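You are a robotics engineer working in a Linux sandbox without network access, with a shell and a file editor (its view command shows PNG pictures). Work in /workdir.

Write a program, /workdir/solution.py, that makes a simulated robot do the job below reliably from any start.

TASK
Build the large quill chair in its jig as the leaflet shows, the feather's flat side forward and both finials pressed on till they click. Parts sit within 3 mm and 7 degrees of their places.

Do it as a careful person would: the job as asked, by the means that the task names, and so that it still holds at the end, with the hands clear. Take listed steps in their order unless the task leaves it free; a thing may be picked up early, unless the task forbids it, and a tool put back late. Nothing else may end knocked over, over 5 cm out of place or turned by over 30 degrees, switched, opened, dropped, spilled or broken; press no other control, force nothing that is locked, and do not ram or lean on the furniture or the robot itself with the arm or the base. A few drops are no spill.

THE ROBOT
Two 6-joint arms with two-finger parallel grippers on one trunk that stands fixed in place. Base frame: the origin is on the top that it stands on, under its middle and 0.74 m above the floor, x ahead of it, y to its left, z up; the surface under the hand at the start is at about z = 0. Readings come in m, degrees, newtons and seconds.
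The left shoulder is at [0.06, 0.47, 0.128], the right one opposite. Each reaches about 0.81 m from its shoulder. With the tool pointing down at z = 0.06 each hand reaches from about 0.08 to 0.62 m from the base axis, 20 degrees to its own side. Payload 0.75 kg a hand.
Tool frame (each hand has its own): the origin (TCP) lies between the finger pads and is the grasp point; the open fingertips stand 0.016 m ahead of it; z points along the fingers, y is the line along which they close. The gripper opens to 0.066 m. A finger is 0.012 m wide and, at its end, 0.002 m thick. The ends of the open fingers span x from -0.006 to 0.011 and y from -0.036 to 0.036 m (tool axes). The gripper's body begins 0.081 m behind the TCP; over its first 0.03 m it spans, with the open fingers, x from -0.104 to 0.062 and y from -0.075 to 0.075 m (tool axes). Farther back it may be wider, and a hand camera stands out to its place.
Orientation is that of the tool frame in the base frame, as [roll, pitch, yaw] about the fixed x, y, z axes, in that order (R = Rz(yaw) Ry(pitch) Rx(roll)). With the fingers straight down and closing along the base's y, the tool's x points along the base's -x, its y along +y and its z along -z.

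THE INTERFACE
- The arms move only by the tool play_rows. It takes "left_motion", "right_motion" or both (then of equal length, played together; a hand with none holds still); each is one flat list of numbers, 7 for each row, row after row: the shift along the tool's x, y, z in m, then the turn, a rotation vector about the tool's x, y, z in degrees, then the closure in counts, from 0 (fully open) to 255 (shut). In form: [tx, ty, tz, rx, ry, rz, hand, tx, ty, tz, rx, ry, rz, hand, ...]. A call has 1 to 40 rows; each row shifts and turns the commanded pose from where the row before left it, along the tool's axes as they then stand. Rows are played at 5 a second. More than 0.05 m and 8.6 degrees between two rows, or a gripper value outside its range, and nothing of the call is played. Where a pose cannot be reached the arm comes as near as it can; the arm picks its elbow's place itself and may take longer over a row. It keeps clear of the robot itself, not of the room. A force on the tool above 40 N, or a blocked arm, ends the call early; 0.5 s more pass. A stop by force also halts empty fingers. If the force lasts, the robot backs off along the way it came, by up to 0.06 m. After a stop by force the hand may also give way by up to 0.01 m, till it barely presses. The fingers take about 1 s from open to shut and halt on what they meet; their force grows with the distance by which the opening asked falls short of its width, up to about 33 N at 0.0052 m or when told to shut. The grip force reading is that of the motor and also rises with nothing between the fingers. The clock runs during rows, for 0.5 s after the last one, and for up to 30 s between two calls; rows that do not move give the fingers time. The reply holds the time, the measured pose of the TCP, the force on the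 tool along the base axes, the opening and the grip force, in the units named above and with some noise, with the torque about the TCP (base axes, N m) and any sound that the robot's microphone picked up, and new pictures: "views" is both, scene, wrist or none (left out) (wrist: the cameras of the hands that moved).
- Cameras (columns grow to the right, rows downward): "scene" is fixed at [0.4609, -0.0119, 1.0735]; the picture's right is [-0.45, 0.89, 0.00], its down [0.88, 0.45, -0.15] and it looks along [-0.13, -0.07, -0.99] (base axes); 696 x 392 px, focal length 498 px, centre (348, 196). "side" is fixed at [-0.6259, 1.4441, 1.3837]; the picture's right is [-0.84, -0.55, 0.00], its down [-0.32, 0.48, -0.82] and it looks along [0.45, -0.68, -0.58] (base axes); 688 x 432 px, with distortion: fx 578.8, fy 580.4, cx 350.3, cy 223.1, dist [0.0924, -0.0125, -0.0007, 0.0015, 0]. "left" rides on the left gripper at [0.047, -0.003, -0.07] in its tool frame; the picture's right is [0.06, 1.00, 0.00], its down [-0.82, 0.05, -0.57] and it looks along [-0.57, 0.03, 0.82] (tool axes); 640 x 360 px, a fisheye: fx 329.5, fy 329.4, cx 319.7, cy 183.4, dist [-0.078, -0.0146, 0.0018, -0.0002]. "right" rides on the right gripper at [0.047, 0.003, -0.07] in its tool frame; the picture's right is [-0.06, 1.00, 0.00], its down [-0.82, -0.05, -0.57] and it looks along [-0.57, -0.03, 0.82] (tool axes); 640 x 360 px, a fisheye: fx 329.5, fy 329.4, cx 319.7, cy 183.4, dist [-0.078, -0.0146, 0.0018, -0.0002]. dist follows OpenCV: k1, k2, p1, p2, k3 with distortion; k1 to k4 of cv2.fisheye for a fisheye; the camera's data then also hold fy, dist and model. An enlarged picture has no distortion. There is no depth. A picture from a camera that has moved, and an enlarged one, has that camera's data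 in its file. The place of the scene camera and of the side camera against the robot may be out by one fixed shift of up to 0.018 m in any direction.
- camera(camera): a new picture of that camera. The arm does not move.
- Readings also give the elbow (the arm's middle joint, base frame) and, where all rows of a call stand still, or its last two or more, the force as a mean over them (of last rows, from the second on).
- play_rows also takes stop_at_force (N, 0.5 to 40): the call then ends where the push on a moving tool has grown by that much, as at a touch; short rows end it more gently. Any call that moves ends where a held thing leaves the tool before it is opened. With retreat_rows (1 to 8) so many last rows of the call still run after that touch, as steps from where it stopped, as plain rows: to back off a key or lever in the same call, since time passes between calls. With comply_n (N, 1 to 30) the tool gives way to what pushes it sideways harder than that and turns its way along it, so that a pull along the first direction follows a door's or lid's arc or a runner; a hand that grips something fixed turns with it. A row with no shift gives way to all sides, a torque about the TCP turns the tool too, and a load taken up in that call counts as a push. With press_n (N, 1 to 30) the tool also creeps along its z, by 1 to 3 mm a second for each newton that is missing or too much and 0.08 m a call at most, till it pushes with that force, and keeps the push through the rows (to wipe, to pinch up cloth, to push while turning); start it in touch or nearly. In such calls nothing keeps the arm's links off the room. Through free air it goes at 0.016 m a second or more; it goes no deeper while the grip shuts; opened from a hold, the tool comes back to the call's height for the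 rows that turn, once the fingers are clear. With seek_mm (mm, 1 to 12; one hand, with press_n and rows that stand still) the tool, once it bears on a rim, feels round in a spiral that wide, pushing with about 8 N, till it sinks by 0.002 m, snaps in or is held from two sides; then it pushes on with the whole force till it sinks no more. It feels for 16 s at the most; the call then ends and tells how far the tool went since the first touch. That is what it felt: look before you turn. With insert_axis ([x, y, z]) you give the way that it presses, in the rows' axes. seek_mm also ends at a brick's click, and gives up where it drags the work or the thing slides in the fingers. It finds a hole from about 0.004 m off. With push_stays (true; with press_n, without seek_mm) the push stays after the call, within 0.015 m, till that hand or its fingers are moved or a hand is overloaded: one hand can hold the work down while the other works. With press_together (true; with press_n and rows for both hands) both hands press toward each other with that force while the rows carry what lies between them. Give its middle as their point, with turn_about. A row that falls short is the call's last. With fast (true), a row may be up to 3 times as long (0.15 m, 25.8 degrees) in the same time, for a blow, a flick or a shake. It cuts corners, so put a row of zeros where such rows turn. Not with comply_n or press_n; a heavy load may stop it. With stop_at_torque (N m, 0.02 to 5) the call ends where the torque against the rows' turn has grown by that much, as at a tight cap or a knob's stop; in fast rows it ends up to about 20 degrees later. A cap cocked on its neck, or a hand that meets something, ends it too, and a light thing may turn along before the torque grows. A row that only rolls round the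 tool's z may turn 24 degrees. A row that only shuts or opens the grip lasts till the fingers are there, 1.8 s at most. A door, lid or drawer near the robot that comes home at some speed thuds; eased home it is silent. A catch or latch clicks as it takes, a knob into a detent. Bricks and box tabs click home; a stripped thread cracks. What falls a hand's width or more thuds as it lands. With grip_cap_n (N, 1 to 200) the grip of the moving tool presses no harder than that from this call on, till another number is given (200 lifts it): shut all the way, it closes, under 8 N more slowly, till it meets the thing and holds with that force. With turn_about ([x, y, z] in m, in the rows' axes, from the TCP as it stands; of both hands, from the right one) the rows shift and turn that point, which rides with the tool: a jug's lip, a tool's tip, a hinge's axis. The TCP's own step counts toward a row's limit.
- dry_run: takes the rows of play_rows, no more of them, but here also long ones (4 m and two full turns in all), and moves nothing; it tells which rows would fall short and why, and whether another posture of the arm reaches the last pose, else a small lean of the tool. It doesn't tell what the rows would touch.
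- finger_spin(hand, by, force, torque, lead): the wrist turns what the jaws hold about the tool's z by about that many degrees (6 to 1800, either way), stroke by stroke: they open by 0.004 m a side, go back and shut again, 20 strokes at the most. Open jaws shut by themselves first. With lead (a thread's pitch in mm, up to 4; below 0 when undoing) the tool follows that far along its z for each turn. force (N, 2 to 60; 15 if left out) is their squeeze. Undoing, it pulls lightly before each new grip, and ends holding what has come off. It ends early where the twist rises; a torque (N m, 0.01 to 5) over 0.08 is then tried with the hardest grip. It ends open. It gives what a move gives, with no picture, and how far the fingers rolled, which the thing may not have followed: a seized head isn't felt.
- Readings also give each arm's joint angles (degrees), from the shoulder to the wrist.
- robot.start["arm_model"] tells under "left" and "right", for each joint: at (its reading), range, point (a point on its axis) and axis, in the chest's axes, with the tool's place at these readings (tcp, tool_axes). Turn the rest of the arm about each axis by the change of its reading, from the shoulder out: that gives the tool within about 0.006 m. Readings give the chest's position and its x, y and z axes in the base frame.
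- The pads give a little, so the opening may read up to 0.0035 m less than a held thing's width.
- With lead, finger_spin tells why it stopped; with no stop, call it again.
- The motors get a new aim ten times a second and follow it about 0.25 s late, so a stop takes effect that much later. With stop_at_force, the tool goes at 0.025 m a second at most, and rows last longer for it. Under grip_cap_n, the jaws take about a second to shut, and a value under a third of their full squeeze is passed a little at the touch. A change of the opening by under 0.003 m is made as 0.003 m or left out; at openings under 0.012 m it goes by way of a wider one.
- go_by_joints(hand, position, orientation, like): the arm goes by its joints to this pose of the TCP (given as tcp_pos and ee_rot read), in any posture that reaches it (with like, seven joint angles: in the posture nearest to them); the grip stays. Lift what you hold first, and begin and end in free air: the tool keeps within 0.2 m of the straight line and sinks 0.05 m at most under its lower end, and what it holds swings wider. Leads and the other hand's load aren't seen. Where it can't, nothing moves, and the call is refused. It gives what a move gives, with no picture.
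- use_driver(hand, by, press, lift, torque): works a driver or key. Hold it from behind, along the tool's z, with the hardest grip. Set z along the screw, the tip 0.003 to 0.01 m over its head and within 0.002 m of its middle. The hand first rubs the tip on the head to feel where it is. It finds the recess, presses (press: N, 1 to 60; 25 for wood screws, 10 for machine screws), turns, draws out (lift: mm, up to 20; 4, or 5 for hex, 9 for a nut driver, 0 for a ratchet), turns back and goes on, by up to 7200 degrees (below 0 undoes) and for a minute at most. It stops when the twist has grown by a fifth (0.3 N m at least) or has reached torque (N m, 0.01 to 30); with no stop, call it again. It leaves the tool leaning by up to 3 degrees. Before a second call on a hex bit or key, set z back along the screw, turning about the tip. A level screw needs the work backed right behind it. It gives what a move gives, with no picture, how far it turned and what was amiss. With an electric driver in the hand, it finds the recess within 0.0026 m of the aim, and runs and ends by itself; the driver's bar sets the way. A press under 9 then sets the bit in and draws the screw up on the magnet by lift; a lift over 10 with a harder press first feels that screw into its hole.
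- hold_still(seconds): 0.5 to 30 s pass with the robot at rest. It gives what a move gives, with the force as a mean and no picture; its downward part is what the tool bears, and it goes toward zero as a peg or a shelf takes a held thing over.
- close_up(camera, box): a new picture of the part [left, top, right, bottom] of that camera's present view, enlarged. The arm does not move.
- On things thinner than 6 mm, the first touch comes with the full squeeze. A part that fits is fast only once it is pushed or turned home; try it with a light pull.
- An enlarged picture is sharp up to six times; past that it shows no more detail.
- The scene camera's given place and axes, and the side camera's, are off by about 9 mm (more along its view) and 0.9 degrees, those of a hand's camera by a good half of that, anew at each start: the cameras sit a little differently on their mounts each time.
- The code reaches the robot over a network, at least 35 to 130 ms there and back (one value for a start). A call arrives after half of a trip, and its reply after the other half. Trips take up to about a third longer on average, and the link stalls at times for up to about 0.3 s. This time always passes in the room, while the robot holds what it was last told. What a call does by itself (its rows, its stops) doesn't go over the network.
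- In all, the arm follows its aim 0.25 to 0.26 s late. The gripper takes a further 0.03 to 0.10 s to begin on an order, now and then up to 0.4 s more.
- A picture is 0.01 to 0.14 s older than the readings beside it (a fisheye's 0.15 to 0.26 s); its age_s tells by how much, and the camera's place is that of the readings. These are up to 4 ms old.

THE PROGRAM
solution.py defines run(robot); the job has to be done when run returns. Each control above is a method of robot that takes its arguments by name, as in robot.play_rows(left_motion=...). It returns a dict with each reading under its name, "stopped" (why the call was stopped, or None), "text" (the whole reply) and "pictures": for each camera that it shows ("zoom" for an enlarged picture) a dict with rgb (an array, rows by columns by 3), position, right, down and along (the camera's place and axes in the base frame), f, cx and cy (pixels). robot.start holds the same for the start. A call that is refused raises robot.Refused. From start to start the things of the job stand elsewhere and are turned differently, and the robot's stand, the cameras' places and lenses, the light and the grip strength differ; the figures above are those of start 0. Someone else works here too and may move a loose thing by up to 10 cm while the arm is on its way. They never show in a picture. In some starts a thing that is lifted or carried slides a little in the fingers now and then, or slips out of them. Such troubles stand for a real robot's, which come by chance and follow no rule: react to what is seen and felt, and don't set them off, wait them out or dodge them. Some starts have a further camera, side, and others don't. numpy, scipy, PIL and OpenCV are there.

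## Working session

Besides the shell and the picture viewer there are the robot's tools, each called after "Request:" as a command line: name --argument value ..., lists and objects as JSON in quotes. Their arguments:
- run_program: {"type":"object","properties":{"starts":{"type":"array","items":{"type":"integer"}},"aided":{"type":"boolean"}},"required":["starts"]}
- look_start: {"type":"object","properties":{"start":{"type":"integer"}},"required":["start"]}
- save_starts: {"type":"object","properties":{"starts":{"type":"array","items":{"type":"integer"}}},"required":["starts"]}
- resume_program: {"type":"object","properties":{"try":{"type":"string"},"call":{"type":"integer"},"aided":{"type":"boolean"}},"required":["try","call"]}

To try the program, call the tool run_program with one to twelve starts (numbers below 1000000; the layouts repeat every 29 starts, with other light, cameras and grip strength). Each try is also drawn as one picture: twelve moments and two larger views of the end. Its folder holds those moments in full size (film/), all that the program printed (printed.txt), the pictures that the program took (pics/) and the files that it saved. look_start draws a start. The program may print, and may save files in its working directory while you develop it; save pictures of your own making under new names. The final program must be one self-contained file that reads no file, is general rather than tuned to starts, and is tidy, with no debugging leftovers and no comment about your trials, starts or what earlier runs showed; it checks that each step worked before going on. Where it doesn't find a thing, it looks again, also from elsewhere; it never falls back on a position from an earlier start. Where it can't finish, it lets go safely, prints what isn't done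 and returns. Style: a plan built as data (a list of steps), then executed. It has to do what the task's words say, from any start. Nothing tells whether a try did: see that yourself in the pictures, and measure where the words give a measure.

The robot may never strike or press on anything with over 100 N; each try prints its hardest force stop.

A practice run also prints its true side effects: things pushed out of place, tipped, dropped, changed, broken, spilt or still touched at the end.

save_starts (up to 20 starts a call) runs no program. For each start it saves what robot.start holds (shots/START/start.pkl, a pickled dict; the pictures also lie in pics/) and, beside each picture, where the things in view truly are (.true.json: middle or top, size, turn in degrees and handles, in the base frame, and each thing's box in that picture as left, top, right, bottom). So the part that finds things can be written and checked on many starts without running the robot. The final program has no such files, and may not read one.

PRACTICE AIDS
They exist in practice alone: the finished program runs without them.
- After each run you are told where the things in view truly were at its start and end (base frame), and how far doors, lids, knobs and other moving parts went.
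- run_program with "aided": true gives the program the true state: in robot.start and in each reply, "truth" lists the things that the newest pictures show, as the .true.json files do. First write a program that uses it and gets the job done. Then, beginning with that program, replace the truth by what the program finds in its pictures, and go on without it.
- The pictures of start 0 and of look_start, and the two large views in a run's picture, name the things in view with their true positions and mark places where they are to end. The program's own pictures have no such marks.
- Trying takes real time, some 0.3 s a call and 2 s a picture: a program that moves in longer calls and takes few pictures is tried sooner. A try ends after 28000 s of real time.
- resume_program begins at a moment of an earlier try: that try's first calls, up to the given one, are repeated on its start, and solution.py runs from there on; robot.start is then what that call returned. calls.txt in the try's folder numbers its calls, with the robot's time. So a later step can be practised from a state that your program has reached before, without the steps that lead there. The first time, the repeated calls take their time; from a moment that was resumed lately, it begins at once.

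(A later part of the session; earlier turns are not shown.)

```bash
cd /workdir/dev && cat p2_arm.py
```

```text
# ---------------------------------------------------------------- the arms

class Trouble(Exception):
    """A step did not come off; it may be tried again."""


class Arm:
    """One arm: its chain, the errors of that chain as pictures reveal them, and its moves."""

    UPPER, FORE, HAND = np.array([59.55, 0, 300]), 300.0, 199.7
    FLANGE = np.array([[0, 0, 1.0], [0, 1, 0], [-1, 0, 0]])
    LOW, HIGH = np.array([[-170, -95, 24, -150, 12, -171], [170, 66, 174, 150, 122, 171]]) * DEG
    # Deviations of the errors: stand (6), joint zeros (6), sag per N m (6), camera mount (6).
    DOUBT = np.r_[25, 25, 5, 0.015, 0.015, 0.06, [0.04] * 6, 1e-6, 0.003, 0.003, 0.01, 0.01, 1e-6,
                  1, 1, 1, 0.008, 0.008, 0.008]
    MISFIT = spread(0.4, 0.08)
    FRICTION_DOUBT, JITTER = np.array([0.03, 0.1, 0.1, 0.04, 0.06, 0.04]), np.array([0.05, 0.07, 0.12, 0.06, 0.1, 0.07]) * DEG

    def __init__(self, robot, hand):
        self.robot, self.hand = robot, hand
        start = robot.start
        self.shoulder = 1000 * (np.array(start["chest position"]) + start["arm_model"][hand]["point"][1])
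        self.lens = start["pictures"][hand]
        self.side = np.sign(self.shoulder[1])
        self.stand, self.errors, self.sights = np.eye(4), np.zeros(24), []
        self.error_cov, self.last_sight = np.diag(self.DOUBT ** 2), None
        self.closure, self.held, self.order, self.bands, self.white = 0, None, None, None, None
        self.lag, self.lag_cov = np.zeros((6, 2)), np.tile(np.diag([0.15, 0.08]) ** 2, (6, 1, 1))
        self.take(start)
        self.mount = inv(self.read) @ camera_of(self.lens)
        self.eye = self.mount

    def take(self, reply):
        turn = Rotation.from_euler("xyz", reply[self.hand + "_ee_rot"], degrees=True).as_matrix()
        self.read = pose(1000 * np.array(reply[self.hand + "_tcp_pos"]), turn)
        self.q = self.solve(self.read)
        self.width = 1000 * reply[self.hand + "_width"]
        self.reply = reply

    def chain(self, q):
        """The tool's pose, the joints' axes and a point on each, in the robot's base frame."""
        waist = rot(Z, q[0])
        elbow = self.shoulder + waist @ rot(Y, q[1]) @ self.UPPER
        fore = waist @ rot(Y, q[1] + q[2] - np.pi / 2)
        wrist = elbow + fore[:, 0] * self.FORE
        rolled = fore @ rot(X, q[3])
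        end = rolled @ rot(Y, q[4]) @ rot(X, q[5])
        axes = np.array([Z, waist[:, 1], waist[:, 1], fore[:, 0], rolled[:, 1], end[:, 0]])
        pivots = np.array([self.shoulder, self.shoulder, elbow, wrist, wrist, wrist])
        return pose(wrist + end[:, 0] * self.HAND, end @ self.FLANGE), axes, pivots

    def solve(self, tool):
        """The joint angles for a tool pose in the base frame; the arm is stretched if it is too far."""
        w = tool[:3, 3] - tool[:3, 2] * self.HAND - self.shoulder
        far, upper = norm(w), norm(self.UPPER)
        rise, waist = np.arctan2(w[2], np.hypot(w[0], w[1])), np.arctan2(w[1], w[0])
        a, b = (np.arccos(np.clip((u * u + far * far - v * v) / (2 * u * far), -1, 1))
                for u, v in ((upper, self.FORE), (self.FORE, upper)))
        lift = np.arctan2(self.UPPER[2], self.UPPER[0]) - rise - a
        m = (rot(Z, waist) @ rot(Y, b - rise)).T @ tool[:3, :3] @ self.FLANGE.T
        return np.array([waist, lift, b - rise - lift + np.pi / 2, np.arctan2(m[1, 0], -m[2, 0]),
                         np.arccos(np.clip(m[0, 0], -1, 1)), np.arctan2(m[0, 1], m[0, 2])])

    def load(self, q):
        """The torque of the arm's weight on each joint, in N m."""
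        tool, axes, p = self.chain(q)
        torque = np.zeros(6)
        for mass, centre, n in ((0.8, 0.3 * p[1] + 0.7 * p[2], 2), (0.75, 0.45 * p[2] + 0.55 * p[3], 3),
                                (0.85, p[3] + 90 * tool[:3, 2], 6)):
            arm = centre - p[:n]
            torque[:n] += 0.00981 * mass * (axes[:n, 1] * arm[:, 0] - axes[:n, 0] * arm[:, 1])
        return torque

    # ------------------------------------------------------------ where the hand truly is

    def predict(self, q, slopes=False):
        """The camera's pose in the mat's frame by the fitted errors, and how it changes with them."""
        e, load = self.errors, self.load(q)
        tool, axes, pivots = self.chain(q + e[6:12] + e[12:18] * load)
        camera = tool @ self.eye @ from_twist(e[18:])
        place = self.stand @ from_twist(e[:6]) @ camera
        if not slopes:
            return place
        r = camera[:3, :3]
        joints = np.vstack([(np.cross(axes, camera[:3, 3] - pivots) @ r).T, (axes @ r).T])
        return place, np.hstack([carry(inv(camera)), joints, joints * load, np.eye(6)])

    def learn(self, q, place, info, pull):
        """Refit the errors with one more sight: a camera pose, its information and its gradient."""
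        soften = np.linalg.inv(np.eye(6) + info @ self.MISFIT)
        self.sights.append((q, place, soften @ info, soften @ pull))
        for turn in range(4 if len(self.sights) < 8 else 1):
            h, g = np.diag(self.DOUBT ** -2.0), -self.errors / self.DOUBT ** 2
            for at, seen, weight, bias in self.sights[-70:] + self.sights[:-70][:12]:
                guess, j = self.predict(at, True)
                miss = to_twist(inv(guess) @ seen)
                trust = 1.0 if seen is place and not turn else 1 / (1 + miss @ weight @ miss / 30)
                h += trust * j.T @ weight @ j
                g += trust * j.T @ (weight @ miss + bias)
            self.errors = self.errors + np.linalg.solve(h, g)
        self.error_cov = np.linalg.inv(h)

    def camera(self, q=None):
        """The camera's pose; near the latest sight it includes what the fitted errors leave over."""
        q = self.q if q is None else q
        place = self.predict(q)
        if self.last_sight is not None:
            at, rest = self.last_sight
            place = place @ from_twist(rest * np.exp(-np.sum((q - at) ** 2) / 0.25))
        return place

    def tool(self, q=None):
        return self.camera(q) @ inv(self.eye)

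    def reach(self, tool, rounds=3):
        """The joint readings at which the tool truly has this pose in the mat's frame, or None."""
        aim = inv(self.stand) @ tool
        for _ in range(rounds):
            q = self.solve(aim)
            aim = self.chain(q)[0] @ inv(self.tool(q)) @ tool
        q = self.solve(aim)
        return q if self.allows(q) else None

    def allows(self, q):
        return (q > self.LOW).all() and (q < self.HIGH).all()

    # ------------------------------------------------------------ moving

    def lead(self, q, heading):
        """How far the order has to lie beyond q against weight, and against friction for joints on the move."""
        load = self.load(q)
        weight = np.array([0, -0.25 - 0.093 * load[1], -0.16 * load[2], 0, -0.1, 0])
        friction = np.array([0.15, 0.55 + 0.043 * load[1], 0.13 * load[2], 0.15, 0.23, 0.18])
        return (weight + self.lag[:, 0] + heading * np.abs(friction + self.lag[:, 1])) * DEG

    def note_lag(self, q, heading, travelled):
        """Correct the leads by how far from q the joints that moved came to rest."""
        for j in np.flatnonzero(heading):
            far, h = min(1.0, travelled[j] / (10 * DEG)), np.array([1, heading[j]])
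            cov = self.lag_cov[j] + np.diag([0.02 ** 2 + far * 0.06 ** 2, far * 0.02 ** 2])
            gain = cov @ h / (h @ cov @ h + 0.17 ** 2)
            self.lag[j] += gain * np.clip((q[j] - self.q[j]) / DEG, -0.7, 0.7)
            self.lag_cov[j] = cov - np.outer(gain, h @ cov)

    def rates(self, q):
        """How the joints change with a shift of the tool along each of the base's axes."""
        tool, axes, pivots = self.chain(q)
        return np.linalg.inv(np.vstack([np.cross(axes, tool[:3, 3] - pivots).T, axes.T]))[:, :3]

    def jump(self, q):
        """Go by the robot's own planning, which also leaves the ordered pose known."""
        tool = self.chain(q)[0]
        self.take(self.robot.go_by_joints(
            hand=self.hand, position=(tool[:3, 3] / 1000).tolist(),
            orientation=Rotation.from_matrix(tool[:3, :3]).as_euler("xyz", degrees=True).tolist(),
            like=np.insert(q * (-1, 1, 1, -1, 1, -1) / DEG, 2, 0).tolist()))
        self.order = q

    def play(self, orders, **options):
        """Play one row for each set of ordered joint angles."""
        for i in range(0, len(orders), 40):
            tools = [self.chain(q)[0] for q in [self.order] + orders[i:i + 40]]
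            steps = [to_twist(inv(a) @ b) for a, b in zip(tools, tools[1:])]
            rows = [float(v) for s in steps for v in (*s[:3] / 1000, *s[3:] / DEG, self.closure)]
            self.take(self.robot.play_rows(**{self.hand + "_motion": rows}, **options))
            self.order = orders[i:i + 40][-1]
            if self.reply["stopped"]:
                self.order = self.q + self.lead(self.q, 0)
                raise Trouble(f"the {self.hand} arm stopped: {self.reply['stopped']}")

    def follow(self, path, pace=30.0, free=True):
        """Bring the joint readings along a path, by at most pace mm a row, and end with the joints
        on the verge of lowering the tool. In free air the leads are learnt."""
        orders, at, heading = [self.order], self.q, np.zeros(6)
        for q in path:
            moves = np.abs(q - at) > 0.025 * DEG
            heading, at = np.where(moves, np.sign(q - at), heading), np.where(moves, q, at)
            orders.append(np.where(heading, q + self.lead(q, heading), self.order))
        travelled, sinking = np.abs(at - self.q), np.clip(-self.rates(at)[:, 2] / (0.02 * DEG), -1, 1)
        poised = [at + self.lead(at, sinking)] * 2
        self.play(self.timed(orders, pace) + [orders[-1]] * 2 + poised)
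        if free:
            self.note_lag(path[-1], heading, travelled)
        scatter = RANDOM.normal(size=(2, 400, 6)) * DEG
        self.bands = np.array([self.lead(at, s) + 0.18 * scatter[0] + s * self.FRICTION_DOUBT * scatter[1] for s in (1, -1)])

    def glide(self, *goals, pace=20.0, free=True):
        """Move the tool along straight lines through poses in the mat's frame."""
        path = []
        for start, goal in zip((self.tool(),) + goals, goals):
            shift, turn = goal[:3, 3] - start[:3, 3], turn_of(goal[:3, :3] @ start[:3, :3].T)
            count = 1 + int(norm(shift) / 8 + norm(turn) / (3 * DEG))
            for k in np.r_[0.1, 1:count + 1] / count:
                path.append(self.reach(pose(start[:3, 3] + k * shift, from_twist(np.r_[0, 0, 0, k * turn])[:3, :3] @ start[:3, :3])))
        if any(q is None for q in path):
            raise Trouble(f"the {self.hand} arm does not reach")
        self.follow(path, pace, free)

    def nudge(self, shift, point, turn):
        """Move a point (tool's frame) by one row without a turn, which the joints follow most faithfully.
        The row is chosen against samples of the bands in which friction holds each joint still."""
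        tool, axes, pivots = self.chain(self.q)
        r = self.tool()[:3, :3] @ tool[:3, :3].T
        moves = np.hstack([np.cross(axes, apply(tool, point) - pivots) @ r.T, axes @ r.T])
        rates = self.rates(self.order)
        weights = np.r_[1, 1, 0.45, np.full(3, 0.4 / DEG)]

        def rest(orders, bands):
            return np.clip(self.q, orders - bands[0], orders - bands[1])

        best = r.T @ shift
        for reach in (1, 0.4, 0.15, 0.06):
            tries = best + np.vstack([np.zeros(3), RANDOM.normal(size=(500, 3)) * reach * (0.4, 0.8, 0.8)]) * DEG @ np.linalg.inv(rates[:3]).T
            miss = (rest((self.order + tries @ rates.T)[:, None], self.bands[:, :24]) - self.q) @ moves - np.r_[shift, turn]
            best = tries[(((miss * weights) ** 2).sum(2).mean(1) + 0.004 * ((tries - r.T @ shift) ** 2).sum(1)).argmin()]
        order = self.solve(pose(best) @ self.chain(self.order)[0])
        expected = rest(order, self.bands)
        self.play([order] * 2)
        likely = np.exp(-0.5 * ((expected - self.q) / self.JITTER) ** 2) + 1e-30
        for j in range(6):
            keep = RANDOM.choice(len(likely), len(likely), p=likely[:, j] / likely[:, j].sum())
            self.bands[:, :, j] = self.bands[:, keep, j]
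        self.bands += RANDOM.normal(size=self.bands.shape[1:]) * 0.7 * self.JITTER
        self.bands += RANDOM.normal(size=self.bands.shape) * 0.3 * self.JITTER
        return best

    def lower(self, goal, point, aside, above):
        """Lower a point (tool's frame) to where it is at the goal, or at most so far aside of and above it."""
        for _ in range(8):
            tool = self.tool()
            miss = apply(tool, point) - apply(goal, point)
            if norm(miss[:2]) < aside and miss[2] < above:
                return True
            share = 1.0 if miss[2] < 5 and norm(miss[:2]) < 2 * aside else 0.6
            self.nudge(-miss * (1, 1, share), point, turn_of(goal[:3, :3] @ tool[:3, :3].T))
        return norm((apply(self.tool(), point) - apply(goal, point))[:2]) < 2 * aside

    def timed(self, orders, pace):
        """Rows along a line of orders that start and end gently."""
        fine = np.vstack([np.linspace(a, b, 2 + int(np.abs(b - a).max() / (3 * DEG)))[1:]
                          for a, b in zip(orders, orders[1:])])
        fine = np.vstack([orders[0], fine])
        tools = [self.chain(q)[0] for q in fine]
        steps = np.array([to_twist(inv(a) @ b) for a, b in zip(tools, tools[1:])])
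        cost = np.maximum.reduce([np.linalg.norm(steps[:, :3], axis=1) / pace,
                                  np.linalg.norm(steps[:, 3:], axis=1) / (min(7.5, 0.4 * pace) * DEG),
                                  np.abs(np.diff(fine, axis=0)).max(1) / (10 * DEG)])
        done = np.r_[0, np.cumsum(cost + 1e-9)]
        n = int(done[-1]) + (3 if done[-1] > 2 else 1)
        speed = np.minimum(1, 0.34 * np.minimum(np.arange(n) + 1, n - np.arange(n)))
        speed = speed if n > 4 else np.ones(n)
        marks = np.cumsum(speed) / speed.sum() * done[-1]
        return [np.array([np.interp(m, done, fine[:, j]) for j in range(6)]) for m in marks]

    def grip(self, opening, **options):
        self.closure = int(np.clip(255 * (1 - opening / 66), 0, 255))
        self.play([self.order] * 3, **options)

    def picture(self, point=None, size=360):
        """An undistorted picture of a square of the hand camera's view, round a point in the camera's frame."""
        lens, middle = self.lens, np.array([320.0, 180.0])
        if point is not None:
            angle = np.arctan2(np.hypot(*point[:2]), point[2])
            angle *= 1 + np.polyval(np.r_[lens["dist"][::-1], 0], angle ** 2)
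            middle = np.array([lens["cx"], lens["cy"]]) + lens["f"] * angle * unit(point[:2])
        corner = np.clip(middle - size / 2, 0, np.array(lens["rgb"].shape[1::-1]) - size).astype(int)
        box = [int(v) for v in (*corner, *(corner + size))]
        return self.robot.close_up(camera=self.hand, box=box)["pictures"]["zoom"]
```

```bash
cd /workdir/dev && cat p3_see.py p4_parts.py
```

```text
# ---------------------------------------------------------------- seeing

class Body:
    """A thing with its believed pose: in the mat's frame, or in the camera's while it rides along."""

    def __init__(self, name, shape, place, cov=None, rides=False):
        self.name, self.shape, self.pose, self.cov, self.rides = name, shape, place, cov, rides
        self.seen = self.matched = 0

    def share(self):
        """The part of its edges that the latest fit found in the picture."""
        return self.matched / (self.seen + 2)


def sample(image, points):
    p = np.asarray(points, np.float32)
    rows = p.reshape(len(p), -1, 2)
    out = [cv2.remap(image, rows[i:i + 30000, :, 0], rows[i:i + 30000, :, 1], cv2.INTER_LINEAR,
                     borderMode=cv2.BORDER_REPLICATE) for i in range(0, len(rows), 30000)]
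    return np.concatenate(out).reshape(p.shape[:-1] + image.shape[2:])


class View:
    """An undistorted picture, its gradients, and the believed pose of its camera."""

    def __init__(self, picture, place=np.eye(4), cov=spread(1, 1)):
        self.f, self.centre = picture["f"], np.array([picture["cx"], picture["cy"]]) - 0.5
        self.rgb = np.asarray(picture["rgb"], np.float32)
        self.size = np.array(self.rgb.shape[1::-1])
        self.given = camera_of(picture)
        self.pose, self.cov, self.zoom = place, cov, max(1.0, self.f / 420) ** 0.55
        self.smooth = cv2.GaussianBlur(self.rgb, (0, 0), 1.0)
        r, g, b = cv2.split(self.smooth)
        mixed = cv2.merge([(r + g + b) / 3, 1.2 * (r - g), 0.5 * (g - b)])
        self.grey = np.ascontiguousarray(mixed[..., 0])
        self.gx, self.gy = (cv2.Sobel(mixed, cv2.CV_32F, i, 1 - i, scale=1 / 8) for i in (1, 0))
        self.noise = float(np.percentile(np.sqrt((self.gx ** 2 + self.gy ** 2).sum(2)), 35)) + 0.05
        self.blocked = np.zeros(self.rgb.shape[:2], np.uint8)
        self.maps = {}

    def project(self, points):
        return points[..., :2] / np.maximum(points[..., 2:], 1.0) * self.f + self.centre

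    def inside(self, uv, border=4):
        return ((uv > border) & (uv < self.size - 1 - border)).all(-1)

    def covered(self, points):
        """The share of the points (camera's frame) that lie outside the picture or behind the fingers."""
        u, v = np.clip(self.project(points) + 1.5, 0, self.size + 1).astype(int).T
        return float(np.pad(self.blocked, 1, constant_values=1)[v, u].mean())

    def silhouette(self, points):
        """A mask of the convex outline of points in the camera's frame."""
        mask, uv = np.zeros_like(self.blocked), np.clip(self.project(points[points[:, 2] > 10]), -2e4, 2e4)
        return cv2.fillConvexPoly(mask, cv2.convexHull(uv.astype(np.int32)), 1) if len(uv) > 2 else mask

    def relative(self, body):
        return body.pose if body.rides else inv(self.pose) @ body.pose

    def edges(self, body, others, spacing=6.0):
        """The body's visible edge points (own frame) with their directions and line widths."""
        to_cam = self.relative(body)
        p, t, ridge, start, ok = body.shape.outline(inv(to_cam)[:3, 3])
        c = apply(to_cam, p)
        uv = self.project(c)
        length = np.linalg.norm(self.project(apply(to_cam, p + t)) - uv, axis=1)
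        run = np.floor(np.cumsum(np.minimum(length, spacing) / (spacing * (1 + ridge))))
        ok = ok & (c[:, 2] > 15) & self.inside(uv) & (np.diff(run, prepend=0) > 0)
        keep = np.flatnonzero(ok)
        keep = keep[self.blocked[uv[keep, 1].astype(int), uv[keep, 0].astype(int)] == 0]
        for other in others:
            if len(keep):
                back = inv(self.relative(other))
                skin = -0.5 if body.name == "mat" and other is not body else Shape.SKIN
                keep = keep[~other.shape.hides(apply(back @ to_cam, start[keep]), back[:3, 3], skin)]
        return p[keep], t[keep], ridge[keep], keep

    def response(self, uv, normal, width, reach):
        """How much the picture looks like an edge (or a thin pale line) along each normal."""
        steps = np.arange(-reach - 1, reach + 2)
        along = np.c_[-normal[:, 1], normal[:, 0]]
        line = uv[:, None] + steps[:, None] * normal[:, None]
        out = np.zeros(line.shape[:2])
        k = width == 0
        if k.any():
            gx, gy = (sum(sample(g, line[k] + s * along[k, None]) for s in (-2, 0, 2)) / 3
                      for g in (self.gx, self.gy))
            nx, ny = normal[k, 0, None, None], normal[k, 1, None, None]
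            out[k] = (np.linalg.norm(gx * nx + gy * ny, axis=2)
                      - 0.7 * np.linalg.norm(gy * nx - gx * ny, axis=2))
        k = ~k
        if k.any():
            side = (width[k, None] * normal[k])[:, None]
            a, mid, b = (sum(sample(self.grey, line[k] + o * side + s * along[k, None])
                             for s in (-6, -3, 0, 3, 6)) / 5 for o in (-1, 0, 1))
            out[k] = 0.9 * (mid - (a + b) / 2 - 0.4 * np.abs(a - b))
        return np.maximum(out, 0)

    def match(self, body, marks, reach):
        """For each edge point: its normal, the nearest good edge in the picture, and its weight."""
        p, t, ridge = marks[:3]
        to_cam = self.relative(body)
        c = apply(to_cam, p)
        uv = self.project(c)
        along = unit(self.project(apply(to_cam, p + 0.2 * t)) - uv)
        normal = np.c_[along[:, 1], -along[:, 0]]
        width = np.where(ridge > 0, np.maximum(2.5, 1.3 * self.f / np.maximum(c[:, 2], 15)), 0)
        g = self.response(uv, normal, width, reach)
        mid = g[:, 1:-1]
        floor = 1.5 * self.noise + 0.006 * sample(self.grey, uv[:, None])
        strength = mid ** 2 / (mid ** 2 + (1.5 * floor) ** 2) * (mid > 0.7 * floor)
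        steps = np.arange(-reach, reach + 1)
        score = strength * (mid / (mid.max(1, keepdims=True) + 1e-6)) ** 0.3
        score = score * ((mid >= g[:, :-2]) & (mid > g[:, 2:])) * np.exp(-(steps / (reach + 0.5)) ** 2)
        best, rows = score.argmax(1), np.arange(len(p))
        a, b, c = g[rows, best], g[rows, best + 1], g[rows, best + 2]
        shift = steps[best] + np.clip(0.5 * (a - c) / np.minimum(a - 2 * b + c, -1e-6), -0.5, 0.5)
        return normal, uv + shift[:, None] * normal, strength[rows, best] * (score[rows, best] > 0)

    def slopes(self, body, p, normal, found):
        """Each point's distance from its edge, and how that changes with the camera and the body."""
        to_cam = self.relative(body)
        c = apply(to_cam, p)
        z = np.maximum(c[:, 2:], 15)
        g = np.c_[normal, -(normal * c[:, :2] / z).sum(1)] * self.f / z
        own = g @ to_cam[:3, :3]
        miss = ((found - self.project(c)) * normal).sum(1)
        return miss, -np.c_[g, np.cross(c, g)] * (not body.rides), np.c_[own, np.cross(p, own)]


def fit(views, bodies, used, free, reaches=(9, 6, 4, 2)):
    """Move the views' common camera and the free bodies, within their beliefs, till the used
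    bodies' edges lie on those in the pictures."""
    items = [views[0]] + list(free)
    priors = [(item.pose.copy(), np.linalg.inv(item.cov)) for item in items]
    n = 6 * len(items)
    for reach in reaches:
        pairs = []
        for view in views if reach < 9 else views[:1]:
            view.pose = views[0].pose
            for body in used:
                marks = view.edges(body, bodies)
                if len(marks[0]):
                    pairs.append((view, body, marks[0], *view.match(body, marks, int(reach * view.zoom))))
        for _ in range(4):
            h, g = np.zeros((n, n)), np.zeros(n)
            for k, (item, (start, info)) in enumerate(zip(items, priors)):
                span = slice(6 * k, 6 * k + 6)
                h[span, span] = info
                g[span] = -info @ to_twist(inv(start) @ item.pose)
            for body in used:
                body.seen = body.matched = 0
            for view, body, p, normal, found, strength in pairs:
                view.pose = views[0].pose
                miss, by_camera, by_body = view.slopes(body, p, normal, found)
                j = np.zeros((len(p), n))
                j[:, :6] = by_camera
                if body in free:
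                    k = items.index(body)
                    j[:, 6 * k:6 * k + 6] = by_body
                off = miss / view.zoom
                w = strength / (1 + (off / (0.45 * reach)) ** 2) ** 2 / ((1.2 + 0.1 * reach) * view.zoom) ** 2
                h += j.T @ (j * w[:, None])
                g += j.T @ (w * miss)
                body.seen += len(p)
                body.matched += float(np.sum(np.minimum(2 * strength, 1) / (1 + (off / 1.3) ** 4)))
            step = np.linalg.solve(h, g)
            for k, item in enumerate(items):
                item.pose = item.pose @ from_twist(step[6 * k:6 * k + 6])
    cov = np.linalg.inv(h)
    for k, item in enumerate(items):
        item.cov = cov[6 * k:6 * k + 6, 6 * k:6 * k + 6]
    for view in views:
        view.pose = views[0].pose


def edge_maps(view, blur):
    """Per edge direction, how much more of such an edge lies near each pixel than is usual around it."""
    if blur not in view.maps:
        floor = 2.5 * view.noise + 0.012 * view.grey
        disc = cv2.getStructuringElement(cv2.MORPH_ELLIPSE, (2 * blur + 1,) * 2)
        maps = []
        for a in np.arange(8) * np.pi / 8:
            c, s = np.float32(np.cos(a)), np.float32(np.sin(a))
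            g = np.maximum(np.sqrt(((c * view.gx + s * view.gy) ** 2).sum(2))
                           - 1.2 * np.sqrt(((c * view.gy - s * view.gx) ** 2).sum(2)), 0)
            g = cv2.GaussianBlur(cv2.dilate(g / (g + 2 * floor), disc), (0, 0), 0.5 * blur + 0.3)
            maps.append(np.pad(g - 0.7 * cv2.blur(g, (10 * blur + 11,) * 2), 1))
        view.maps[blur] = np.array(maps)
    return view.maps[blur]


def rate(view, p, t, places, blur, masked=True):
    """The mean edge evidence for the points p with directions t at each of many poses in the camera's frame."""
    maps, scores = edge_maps(view, blur), []
    for i in range(0, len(places), 2000):
        m = places[i:i + 2000].astype(np.float32)
        c = p.astype(np.float32) @ m[:, :3, :3].transpose(0, 2, 1) + m[:, None, :3, 3]
        d = t.astype(np.float32) @ m[:, :3, :3].transpose(0, 2, 1)
        z = np.maximum(c[..., 2], 1)
        x, y = c[..., 0] / z, c[..., 1] / z
        turn = np.arctan2(d[..., 0] - x * d[..., 2], y * d[..., 2] - d[..., 1])
        u, v = (np.clip(k * view.f + o + 1.5, 0, n + 1).astype(int) for k, o, n in zip((x, y), view.centre, view.size))
        value = maps[np.rint(turn * 8 / np.pi).astype(int) % 8, v, u]
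        if masked:
            value = value * (np.pad(view.blocked, 1)[v, u] == 0)
        scores.append(value.mean(1))
    return np.concatenate(scores)


def grid(*axes):
    return np.stack(np.meshgrid(*axes, indexing="ij"), -1).reshape(-1, len(axes))


def from_twists(v):
    t = np.tile(np.eye(4), (len(v), 1, 1))
    t[:, :3, :3], t[:, :3, 3] = Rotation.from_rotvec(v[:, 3:]).as_matrix(), v[:, :3]
    return t


def peaks(scores, where, apart, count):
    """The best few places that differ from each other by more than apart in some coordinate."""
    scores, best = scores.copy(), []
    while len(best) < count and scores.max() > -1:
        best.append(int(scores.argmax()))
        scores[(np.abs(where - where[best[-1]]) <= apart).all(1)] = -9
    return best


def swivel(view, bodies, used, angle):
    """Camera poses, turned by up to the angle, from which the used bodies fit the picture best."""
    p, t = [], []
    for body in used:
        a, b, ridge, _ = view.edges(body, bodies, 8)
        to_cam = view.relative(body)
        p.append(apply(to_cam, a[ridge == 0]))
        t.append(b[ridge == 0] @ to_cam[:3, :3].T)
    p, t = np.vstack(p), np.vstack(t)
    if len(p) < 20:
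        return []
    thin = slice(None, None, len(p) // 300 + 1)
    step = max(angle / 11, 3 / view.f)
    side = np.arange(-angle, angle + 1e-6, step)
    turns = grid(side, side, side[::2])
    moves = from_twists(np.c_[0 * turns, turns])
    scores = rate(view, p[thin], t[thin], moves, int(np.clip(step * view.f * 0.7, 2, 8)))
    return [view.pose @ inv(moves[k]) for k in peaks(scores, turns, 3.1 * step, 3)]


def finger_section(back):
    """The corners of one finger's cross-section, so far behind its tip, for a shut gripper."""
    return [(x, y, 16 - back) for x in (-1.4 - 0.363 * back, 8.8 + 0.195 * back)
            for y in (0.1 * back, 1.5 + 0.457 * back)]


def both_fingers(points, width):
    return [(np.array(points, float) + (0, width / 2, 0)) * (1, side, 1) for side in (1, -1)]


def block_fingers(view, eye, width):
    """Mark the part of the picture that the fingers cover."""
    view.blocked[:] = 0
    for piece in (finger_section(0) + finger_section(64), grid((-26, 28), (7, 34), (-42, -62))):
        for corners in both_fingers(piece, width):
            uv = np.clip(view.project(apply(inv(eye), corners)), -2e4, 2e4)
            cv2.fillConvexPoly(view.blocked, cv2.convexHull(uv.astype(np.int32)), 1)
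    view.blocked = cv2.dilate(view.blocked, np.ones((2 * int(2 + view.f / 200) + 1,) * 2))


def sight_fingers(views, mount, width):
    """The camera's true pose in the tool's frame, from the dark outlines of the open fingers."""
    tip, root, shape = finger_section(0), finger_section(40), Shape(1.0)
    for a, b, c, d, e in both_fingers([root[0], tip[0], tip[2], tip[3], root[3]], width):
        shape.line(a, b), shape.line(b, c), shape.line(d, e)
    steps = np.arange(-14, 14.1, 1.0)
    places = inv(mount) @ from_twists(grid(steps, steps, steps, [0], [0], [0]))
    p, t = shape.samples[::5, :3], shape.samples[::5, 3:6]
    a, b = (views[0].project(x @ places[:, :3, :3].transpose(0, 2, 1) + places[:, None, :3, 3]) for x in (p, p + t))
    normal = unit(b - a)[..., ::-1] * (4, -4) * np.sign(p[:, 1:2])
    light = np.mean([np.log(view.grey + 8) for view in views], 0)
    contrast = np.clip(sample(light, a + normal) - sample(light, a - normal), -0.8, 0.8).mean(1)
    fingers = Body("fingers", shape, places[np.abs(contrast).argmax()], spread(3, 0.6), rides=True)
    for view in views:
        fit([view], [], [fingers], [fingers], (6, 4, 2))
    return inv(fingers.pose), fingers.share()


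# ---------------------------------------------------------------- the kit
# The mat's frame: origin under its middle on the table, x away from the robot, y to the left.
# A part's frame: origin in its underside, z up and x to the chair's back as it is built in.

MAT = 10.0
LEG_HOLES = [(27, -32), (-27, -32), (27, 32), (-27, 32)]
POST_HOLES = [(42, 36), (42, -36)]


def board_shape():
    s = Shape(2.0)
    s.box((-160, -400, -20), (160, 400, MAT), edges=False)
    corners = [(x * 159.7, y * 399.7, MAT + 0.25) for x, y in ((1, 1), (1, -1), (-1, -1), (-1, 1))]
    for a, b in zip(corners, np.roll(corners, 1, 0)):
        s.line(a, b)
    for x in np.arange(-150, 151, 50) - 0.4:
        s.line((x, -395, MAT + 0.25), (x, 395, MAT + 0.25), ridge=1)
    for y in np.arange(-350, 351, 50) - 0.4:
        s.line((-155, y, MAT + 0.25), (155, y, MAT + 0.25), ridge=1)
    s.box((81, 136, MAT + 0.25), (109, 320, 28))
    s.box((91, -288, MAT + 0.25), (119, -136, 22))
    for front, back, sides in ((-66, 46, (259, 331)), (-60, 40, (143, 187)), (-48, 38, (-190, -150))):
        for y in sides:
            s.box((front, y - 3.95, MAT + 0.25), (back, y + 3.95, 18))
    return s


def room_shape():
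    """The table, the walls, the shelf, the leaning leaflet and the cloths beside the mat."""
    s = Shape()
    s.box((-900, -1200, -99), (900, 1200, 0), edges=False)
    s.box((330, -1200, 0), (900, 1200, 900), edges=False)
    s.box((120, -1200, 560), (900, 1200, 900), edges=False)
    for z in range(0, 290, 20):
        s.box((182 + 0.48 * z, -220, z), (330, 305, z + 20), edges=False)
    s.box((-150, 470, 0), (40, 640, 65), edges=False)
    s.box((-60, -580, 0), (160, -490, 30), edges=False)
    return s


def part_shape(kind):
    s = Shape(0.5)
    if kind == "jig":
        s.box((-55, -60, 0.25), (55, 60, 26))
        for x, y in LEG_HOLES:
            s.hole(x, y, 26, 5.92, 4.74)
    elif kind == "leg":
        s.drum(1, 32.5, 4.48, rims=(0,))
        s.drum(32.5, 35, 7), s.drum(35, 78, 4.48), s.drum(78, 86, 3, rims=(0,)), s.circle((0, 0, 87), 2)
    elif kind == "post":
        s.drum(1, 9, 3, rims=(0,)), s.drum(9, 12, 6.32), s.drum(14, 25.5, 4.48, rims=(0,))
        s.rod((0, 0, 11), (0, 0, 14), 4.8, edges=False)
        s.drum(25.5, 28, 7), s.drum(28, 113, 4.48), s.drum(113, 132, 3, rims=(0,)), s.circle((0, 0, 133), 2)
    elif kind == "stretcher":
        for x, y in LEG_HOLES:
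            s.drum(0, 9, 8.87, at=(x, y)), s.hole(x, y, 9, 6.3, 4.84)
        for k in (1, -1):
            s.rod((27 * k, -24, 4.5), (27 * k, 24, 4.5), 4), s.rod((-19, 32 * k, 4.5), (19, 32 * k, 4.5), 4)
    elif kind == "seat":
        s.frame((-41, -48, 0), (51, 48, 10)), s.frame((-22, -22, 0), (22, 22, 10))
        for lo, hi in (((-41, -48), (-22, 48)), ((22, -48), (51, 48)), ((-41, -48), (51, -22)), ((-41, 22), (51, 48))):
            s.box((*lo, 0), (*hi, 10), edges=False)
        for x, y in LEG_HOLES + POST_HOLES:
            s.hole(x, y, 10, 4.2, 3.25)
    elif kind == "pad":
        s.box((-21.2, -21.2, 0), (21.2, 21.2, 7))
        s.box((-26, -22.5, 9.5), (26, 22.5, 14.5), edges=False)
        s.box((-22.5, -26, 9.5), (22.5, 26, 14.5), edges=False)
        s.box((-22.5, -22.5, 6), (22.5, 22.5, 18), edges=False)
        corners = 22.5 * np.array([(1, 1), (1, -1), (-1, -1), (-1, 1)])
        for a, b in zip(corners, np.roll(corners, 1, 0)):
            s.rod((*a, 9.5), (*b, 9.5), 3.5), s.rod((*a, 14.5), (*b, 14.5), 3.5), s.rod((*a, 9.5), (*a, 14.5), 3.5)
    elif kind == "rail":
        s.box((-8, -46, 0), (8, 46, 9))
        s.hole(0, 0, 9, 4.4, 3.25), s.hole(0, 36, 9, 5.95, 4.8), s.hole(0, -36, 9, 5.95, 4.8)
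    elif kind == "crest":
        s.box((-6.5, -46, 0), (6.5, 46, 12))
        s.box((-5, -26, 11), (5, 26, 15), edges=False), s.box((-5, -17, 11), (5, 17, 20), edges=False)
        s.hole(0, 36, 12, 4.1, 3.25), s.hole(0, -36, 12, 4.1, 3.25)
    elif kind == "feather":
        s.drum(1, 9, 3, rims=(0,)), s.drum(9, 23, 4.95, rims=(0,))
        s.box((-0.6, -11, 40), (0.6, 15, 78), edges=False)
    elif kind == "finial":
        s.drum(0, 8, 6.44), s.circle((0, 0, 0), 4.1)
        s.balls.append((np.array([0, 0, 12.8]), 7.43))
    return s


# Per kind: how often it looks the same in one turn about z; its colour against the mat's (log of red to
# green, of green to blue and of brightness) with the leeway; and where it may be gripped (point,
# direction of the gripped stretch in degrees, width, leans of the tool in degrees).
IVORY, MAPLE = ((0.28, 0.13, 0.2), (0.12, 0.12, 0.8)), ((0.29, 0.19, 0.35), (0.1, 0.1, 0.6))
WALNUT, BRASS = ((0.51, 0.2, -0.6), (0.1, 0.12, 0.6)), ((0.42, 0.85, -0.6), (0.2, 0.3, 0.9))
RED = (1.05, -0.1, -0.45), (0.35, 0.25, 0.8)
FLAT, STEEP = range(-40, 51, 10), range(20, 51, 5)
KINDS = {
    "jig": (2, WALNUT, []),
    "leg": (24, IVORY, [((0, 0, z), 0, 9, STEEP) for z in (49, 56, 63)]),
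    "post": (24, IVORY, [((0, 0, z), 0, 9, STEEP) for z in (42, 49, 56)]),
    "stretcher": (2, IVORY, [((0, y, 4.5), 0, 8, FLAT) for y in (32, -32)]
                  + [((x, 0, 4.5), 90, 8, FLAT) for x in (27, -27)]),
    "seat": (1, MAPLE, [((x, 0, 6), a, w, FLAT) for x, w in ((-31.5, 19), (36.5, 29)) for a in (90, -90)]
             + [((0, y, 6), a, 26, FLAT) for y in (35, -35) for a in (0, 180)]),
    "pad": (4, RED, [((0, 0, 13), 0, 52, FLAT)]),
    "rail": (2, MAPLE, [((0, y, 5), 90, 16, FLAT) for y in (0, -14)]),
    "crest": (2, WALNUT, [((0, 0, 8), 90, 13, FLAT)]),
    "feather": (1, BRASS, [((0, 0, 17), a, 10, range(25, 61, 5)) for a in range(-60, 61, 15)]),
    "finial": (24, BRASS, [((0, 0, 12), 0, 15, range(-90, 91, 10))]),
}


class Part(Body):
    """A part of the kit; its pose is None while it is not known."""

    def __init__(self, kind, place=None, cov=None):
        super().__init__(kind, part_shape(kind), place, cov)
        self.turns, self.colour, self.handles = KINDS[kind]
        self.built, self.anchor = False, None
        points = np.vstack([self.shape.outline(500 * eye)[0] for eye in (X, Y, Z)]
                           + [grid(*np.linspace(lo, hi, 5).T) for lo, hi in self.shape.boxes])
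        self.hull = points[np.unique(np.rint(points / 5), axis=0, return_index=True)[1]]
        lo, hi = points.min(0), points.max(0)
        self.middle = (lo + hi) / 2
        self.radius = np.linalg.norm(self.hull - self.middle, axis=1).max()
        inner = self.middle + grid(*[np.arange(-(n // 3), n // 3 + 1) * 1.5 for n in hi - lo])
        inner = inner[self.shape.gap(inner) < -3.1]
        if kind in ("stretcher", "feather"):
            inner = inner[np.abs(inner[:, :2]).min(1) < 16] if kind == "stretcher" else inner[inner[:, 2] < 23]
        self.cores = inner[np.random.default_rng(0).permutation(len(inner))[:24]]

    def centre(self):
        return apply(self.pose, self.middle)

    def twins(self, place):
        """The poses that cannot be told from this one."""
        return [place @ flat(0, 0, 0, 2 * np.pi * k / self.turns) for k in range(self.turns)]

    def rests(self):
        """The ways in which it may lie, as poses with its middle over the origin."""
        tilt, height = {"finial": (85, 6.5), "leg": (89, 6), "post": (91, 7), "feather": (90, 5)}.get(self.name, (0, 0))
        lying = rot(Y, tilt * DEG)
        return [pose((0, 0, height) - lying @ self.middle * (1, 1, 0), lying)]
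```

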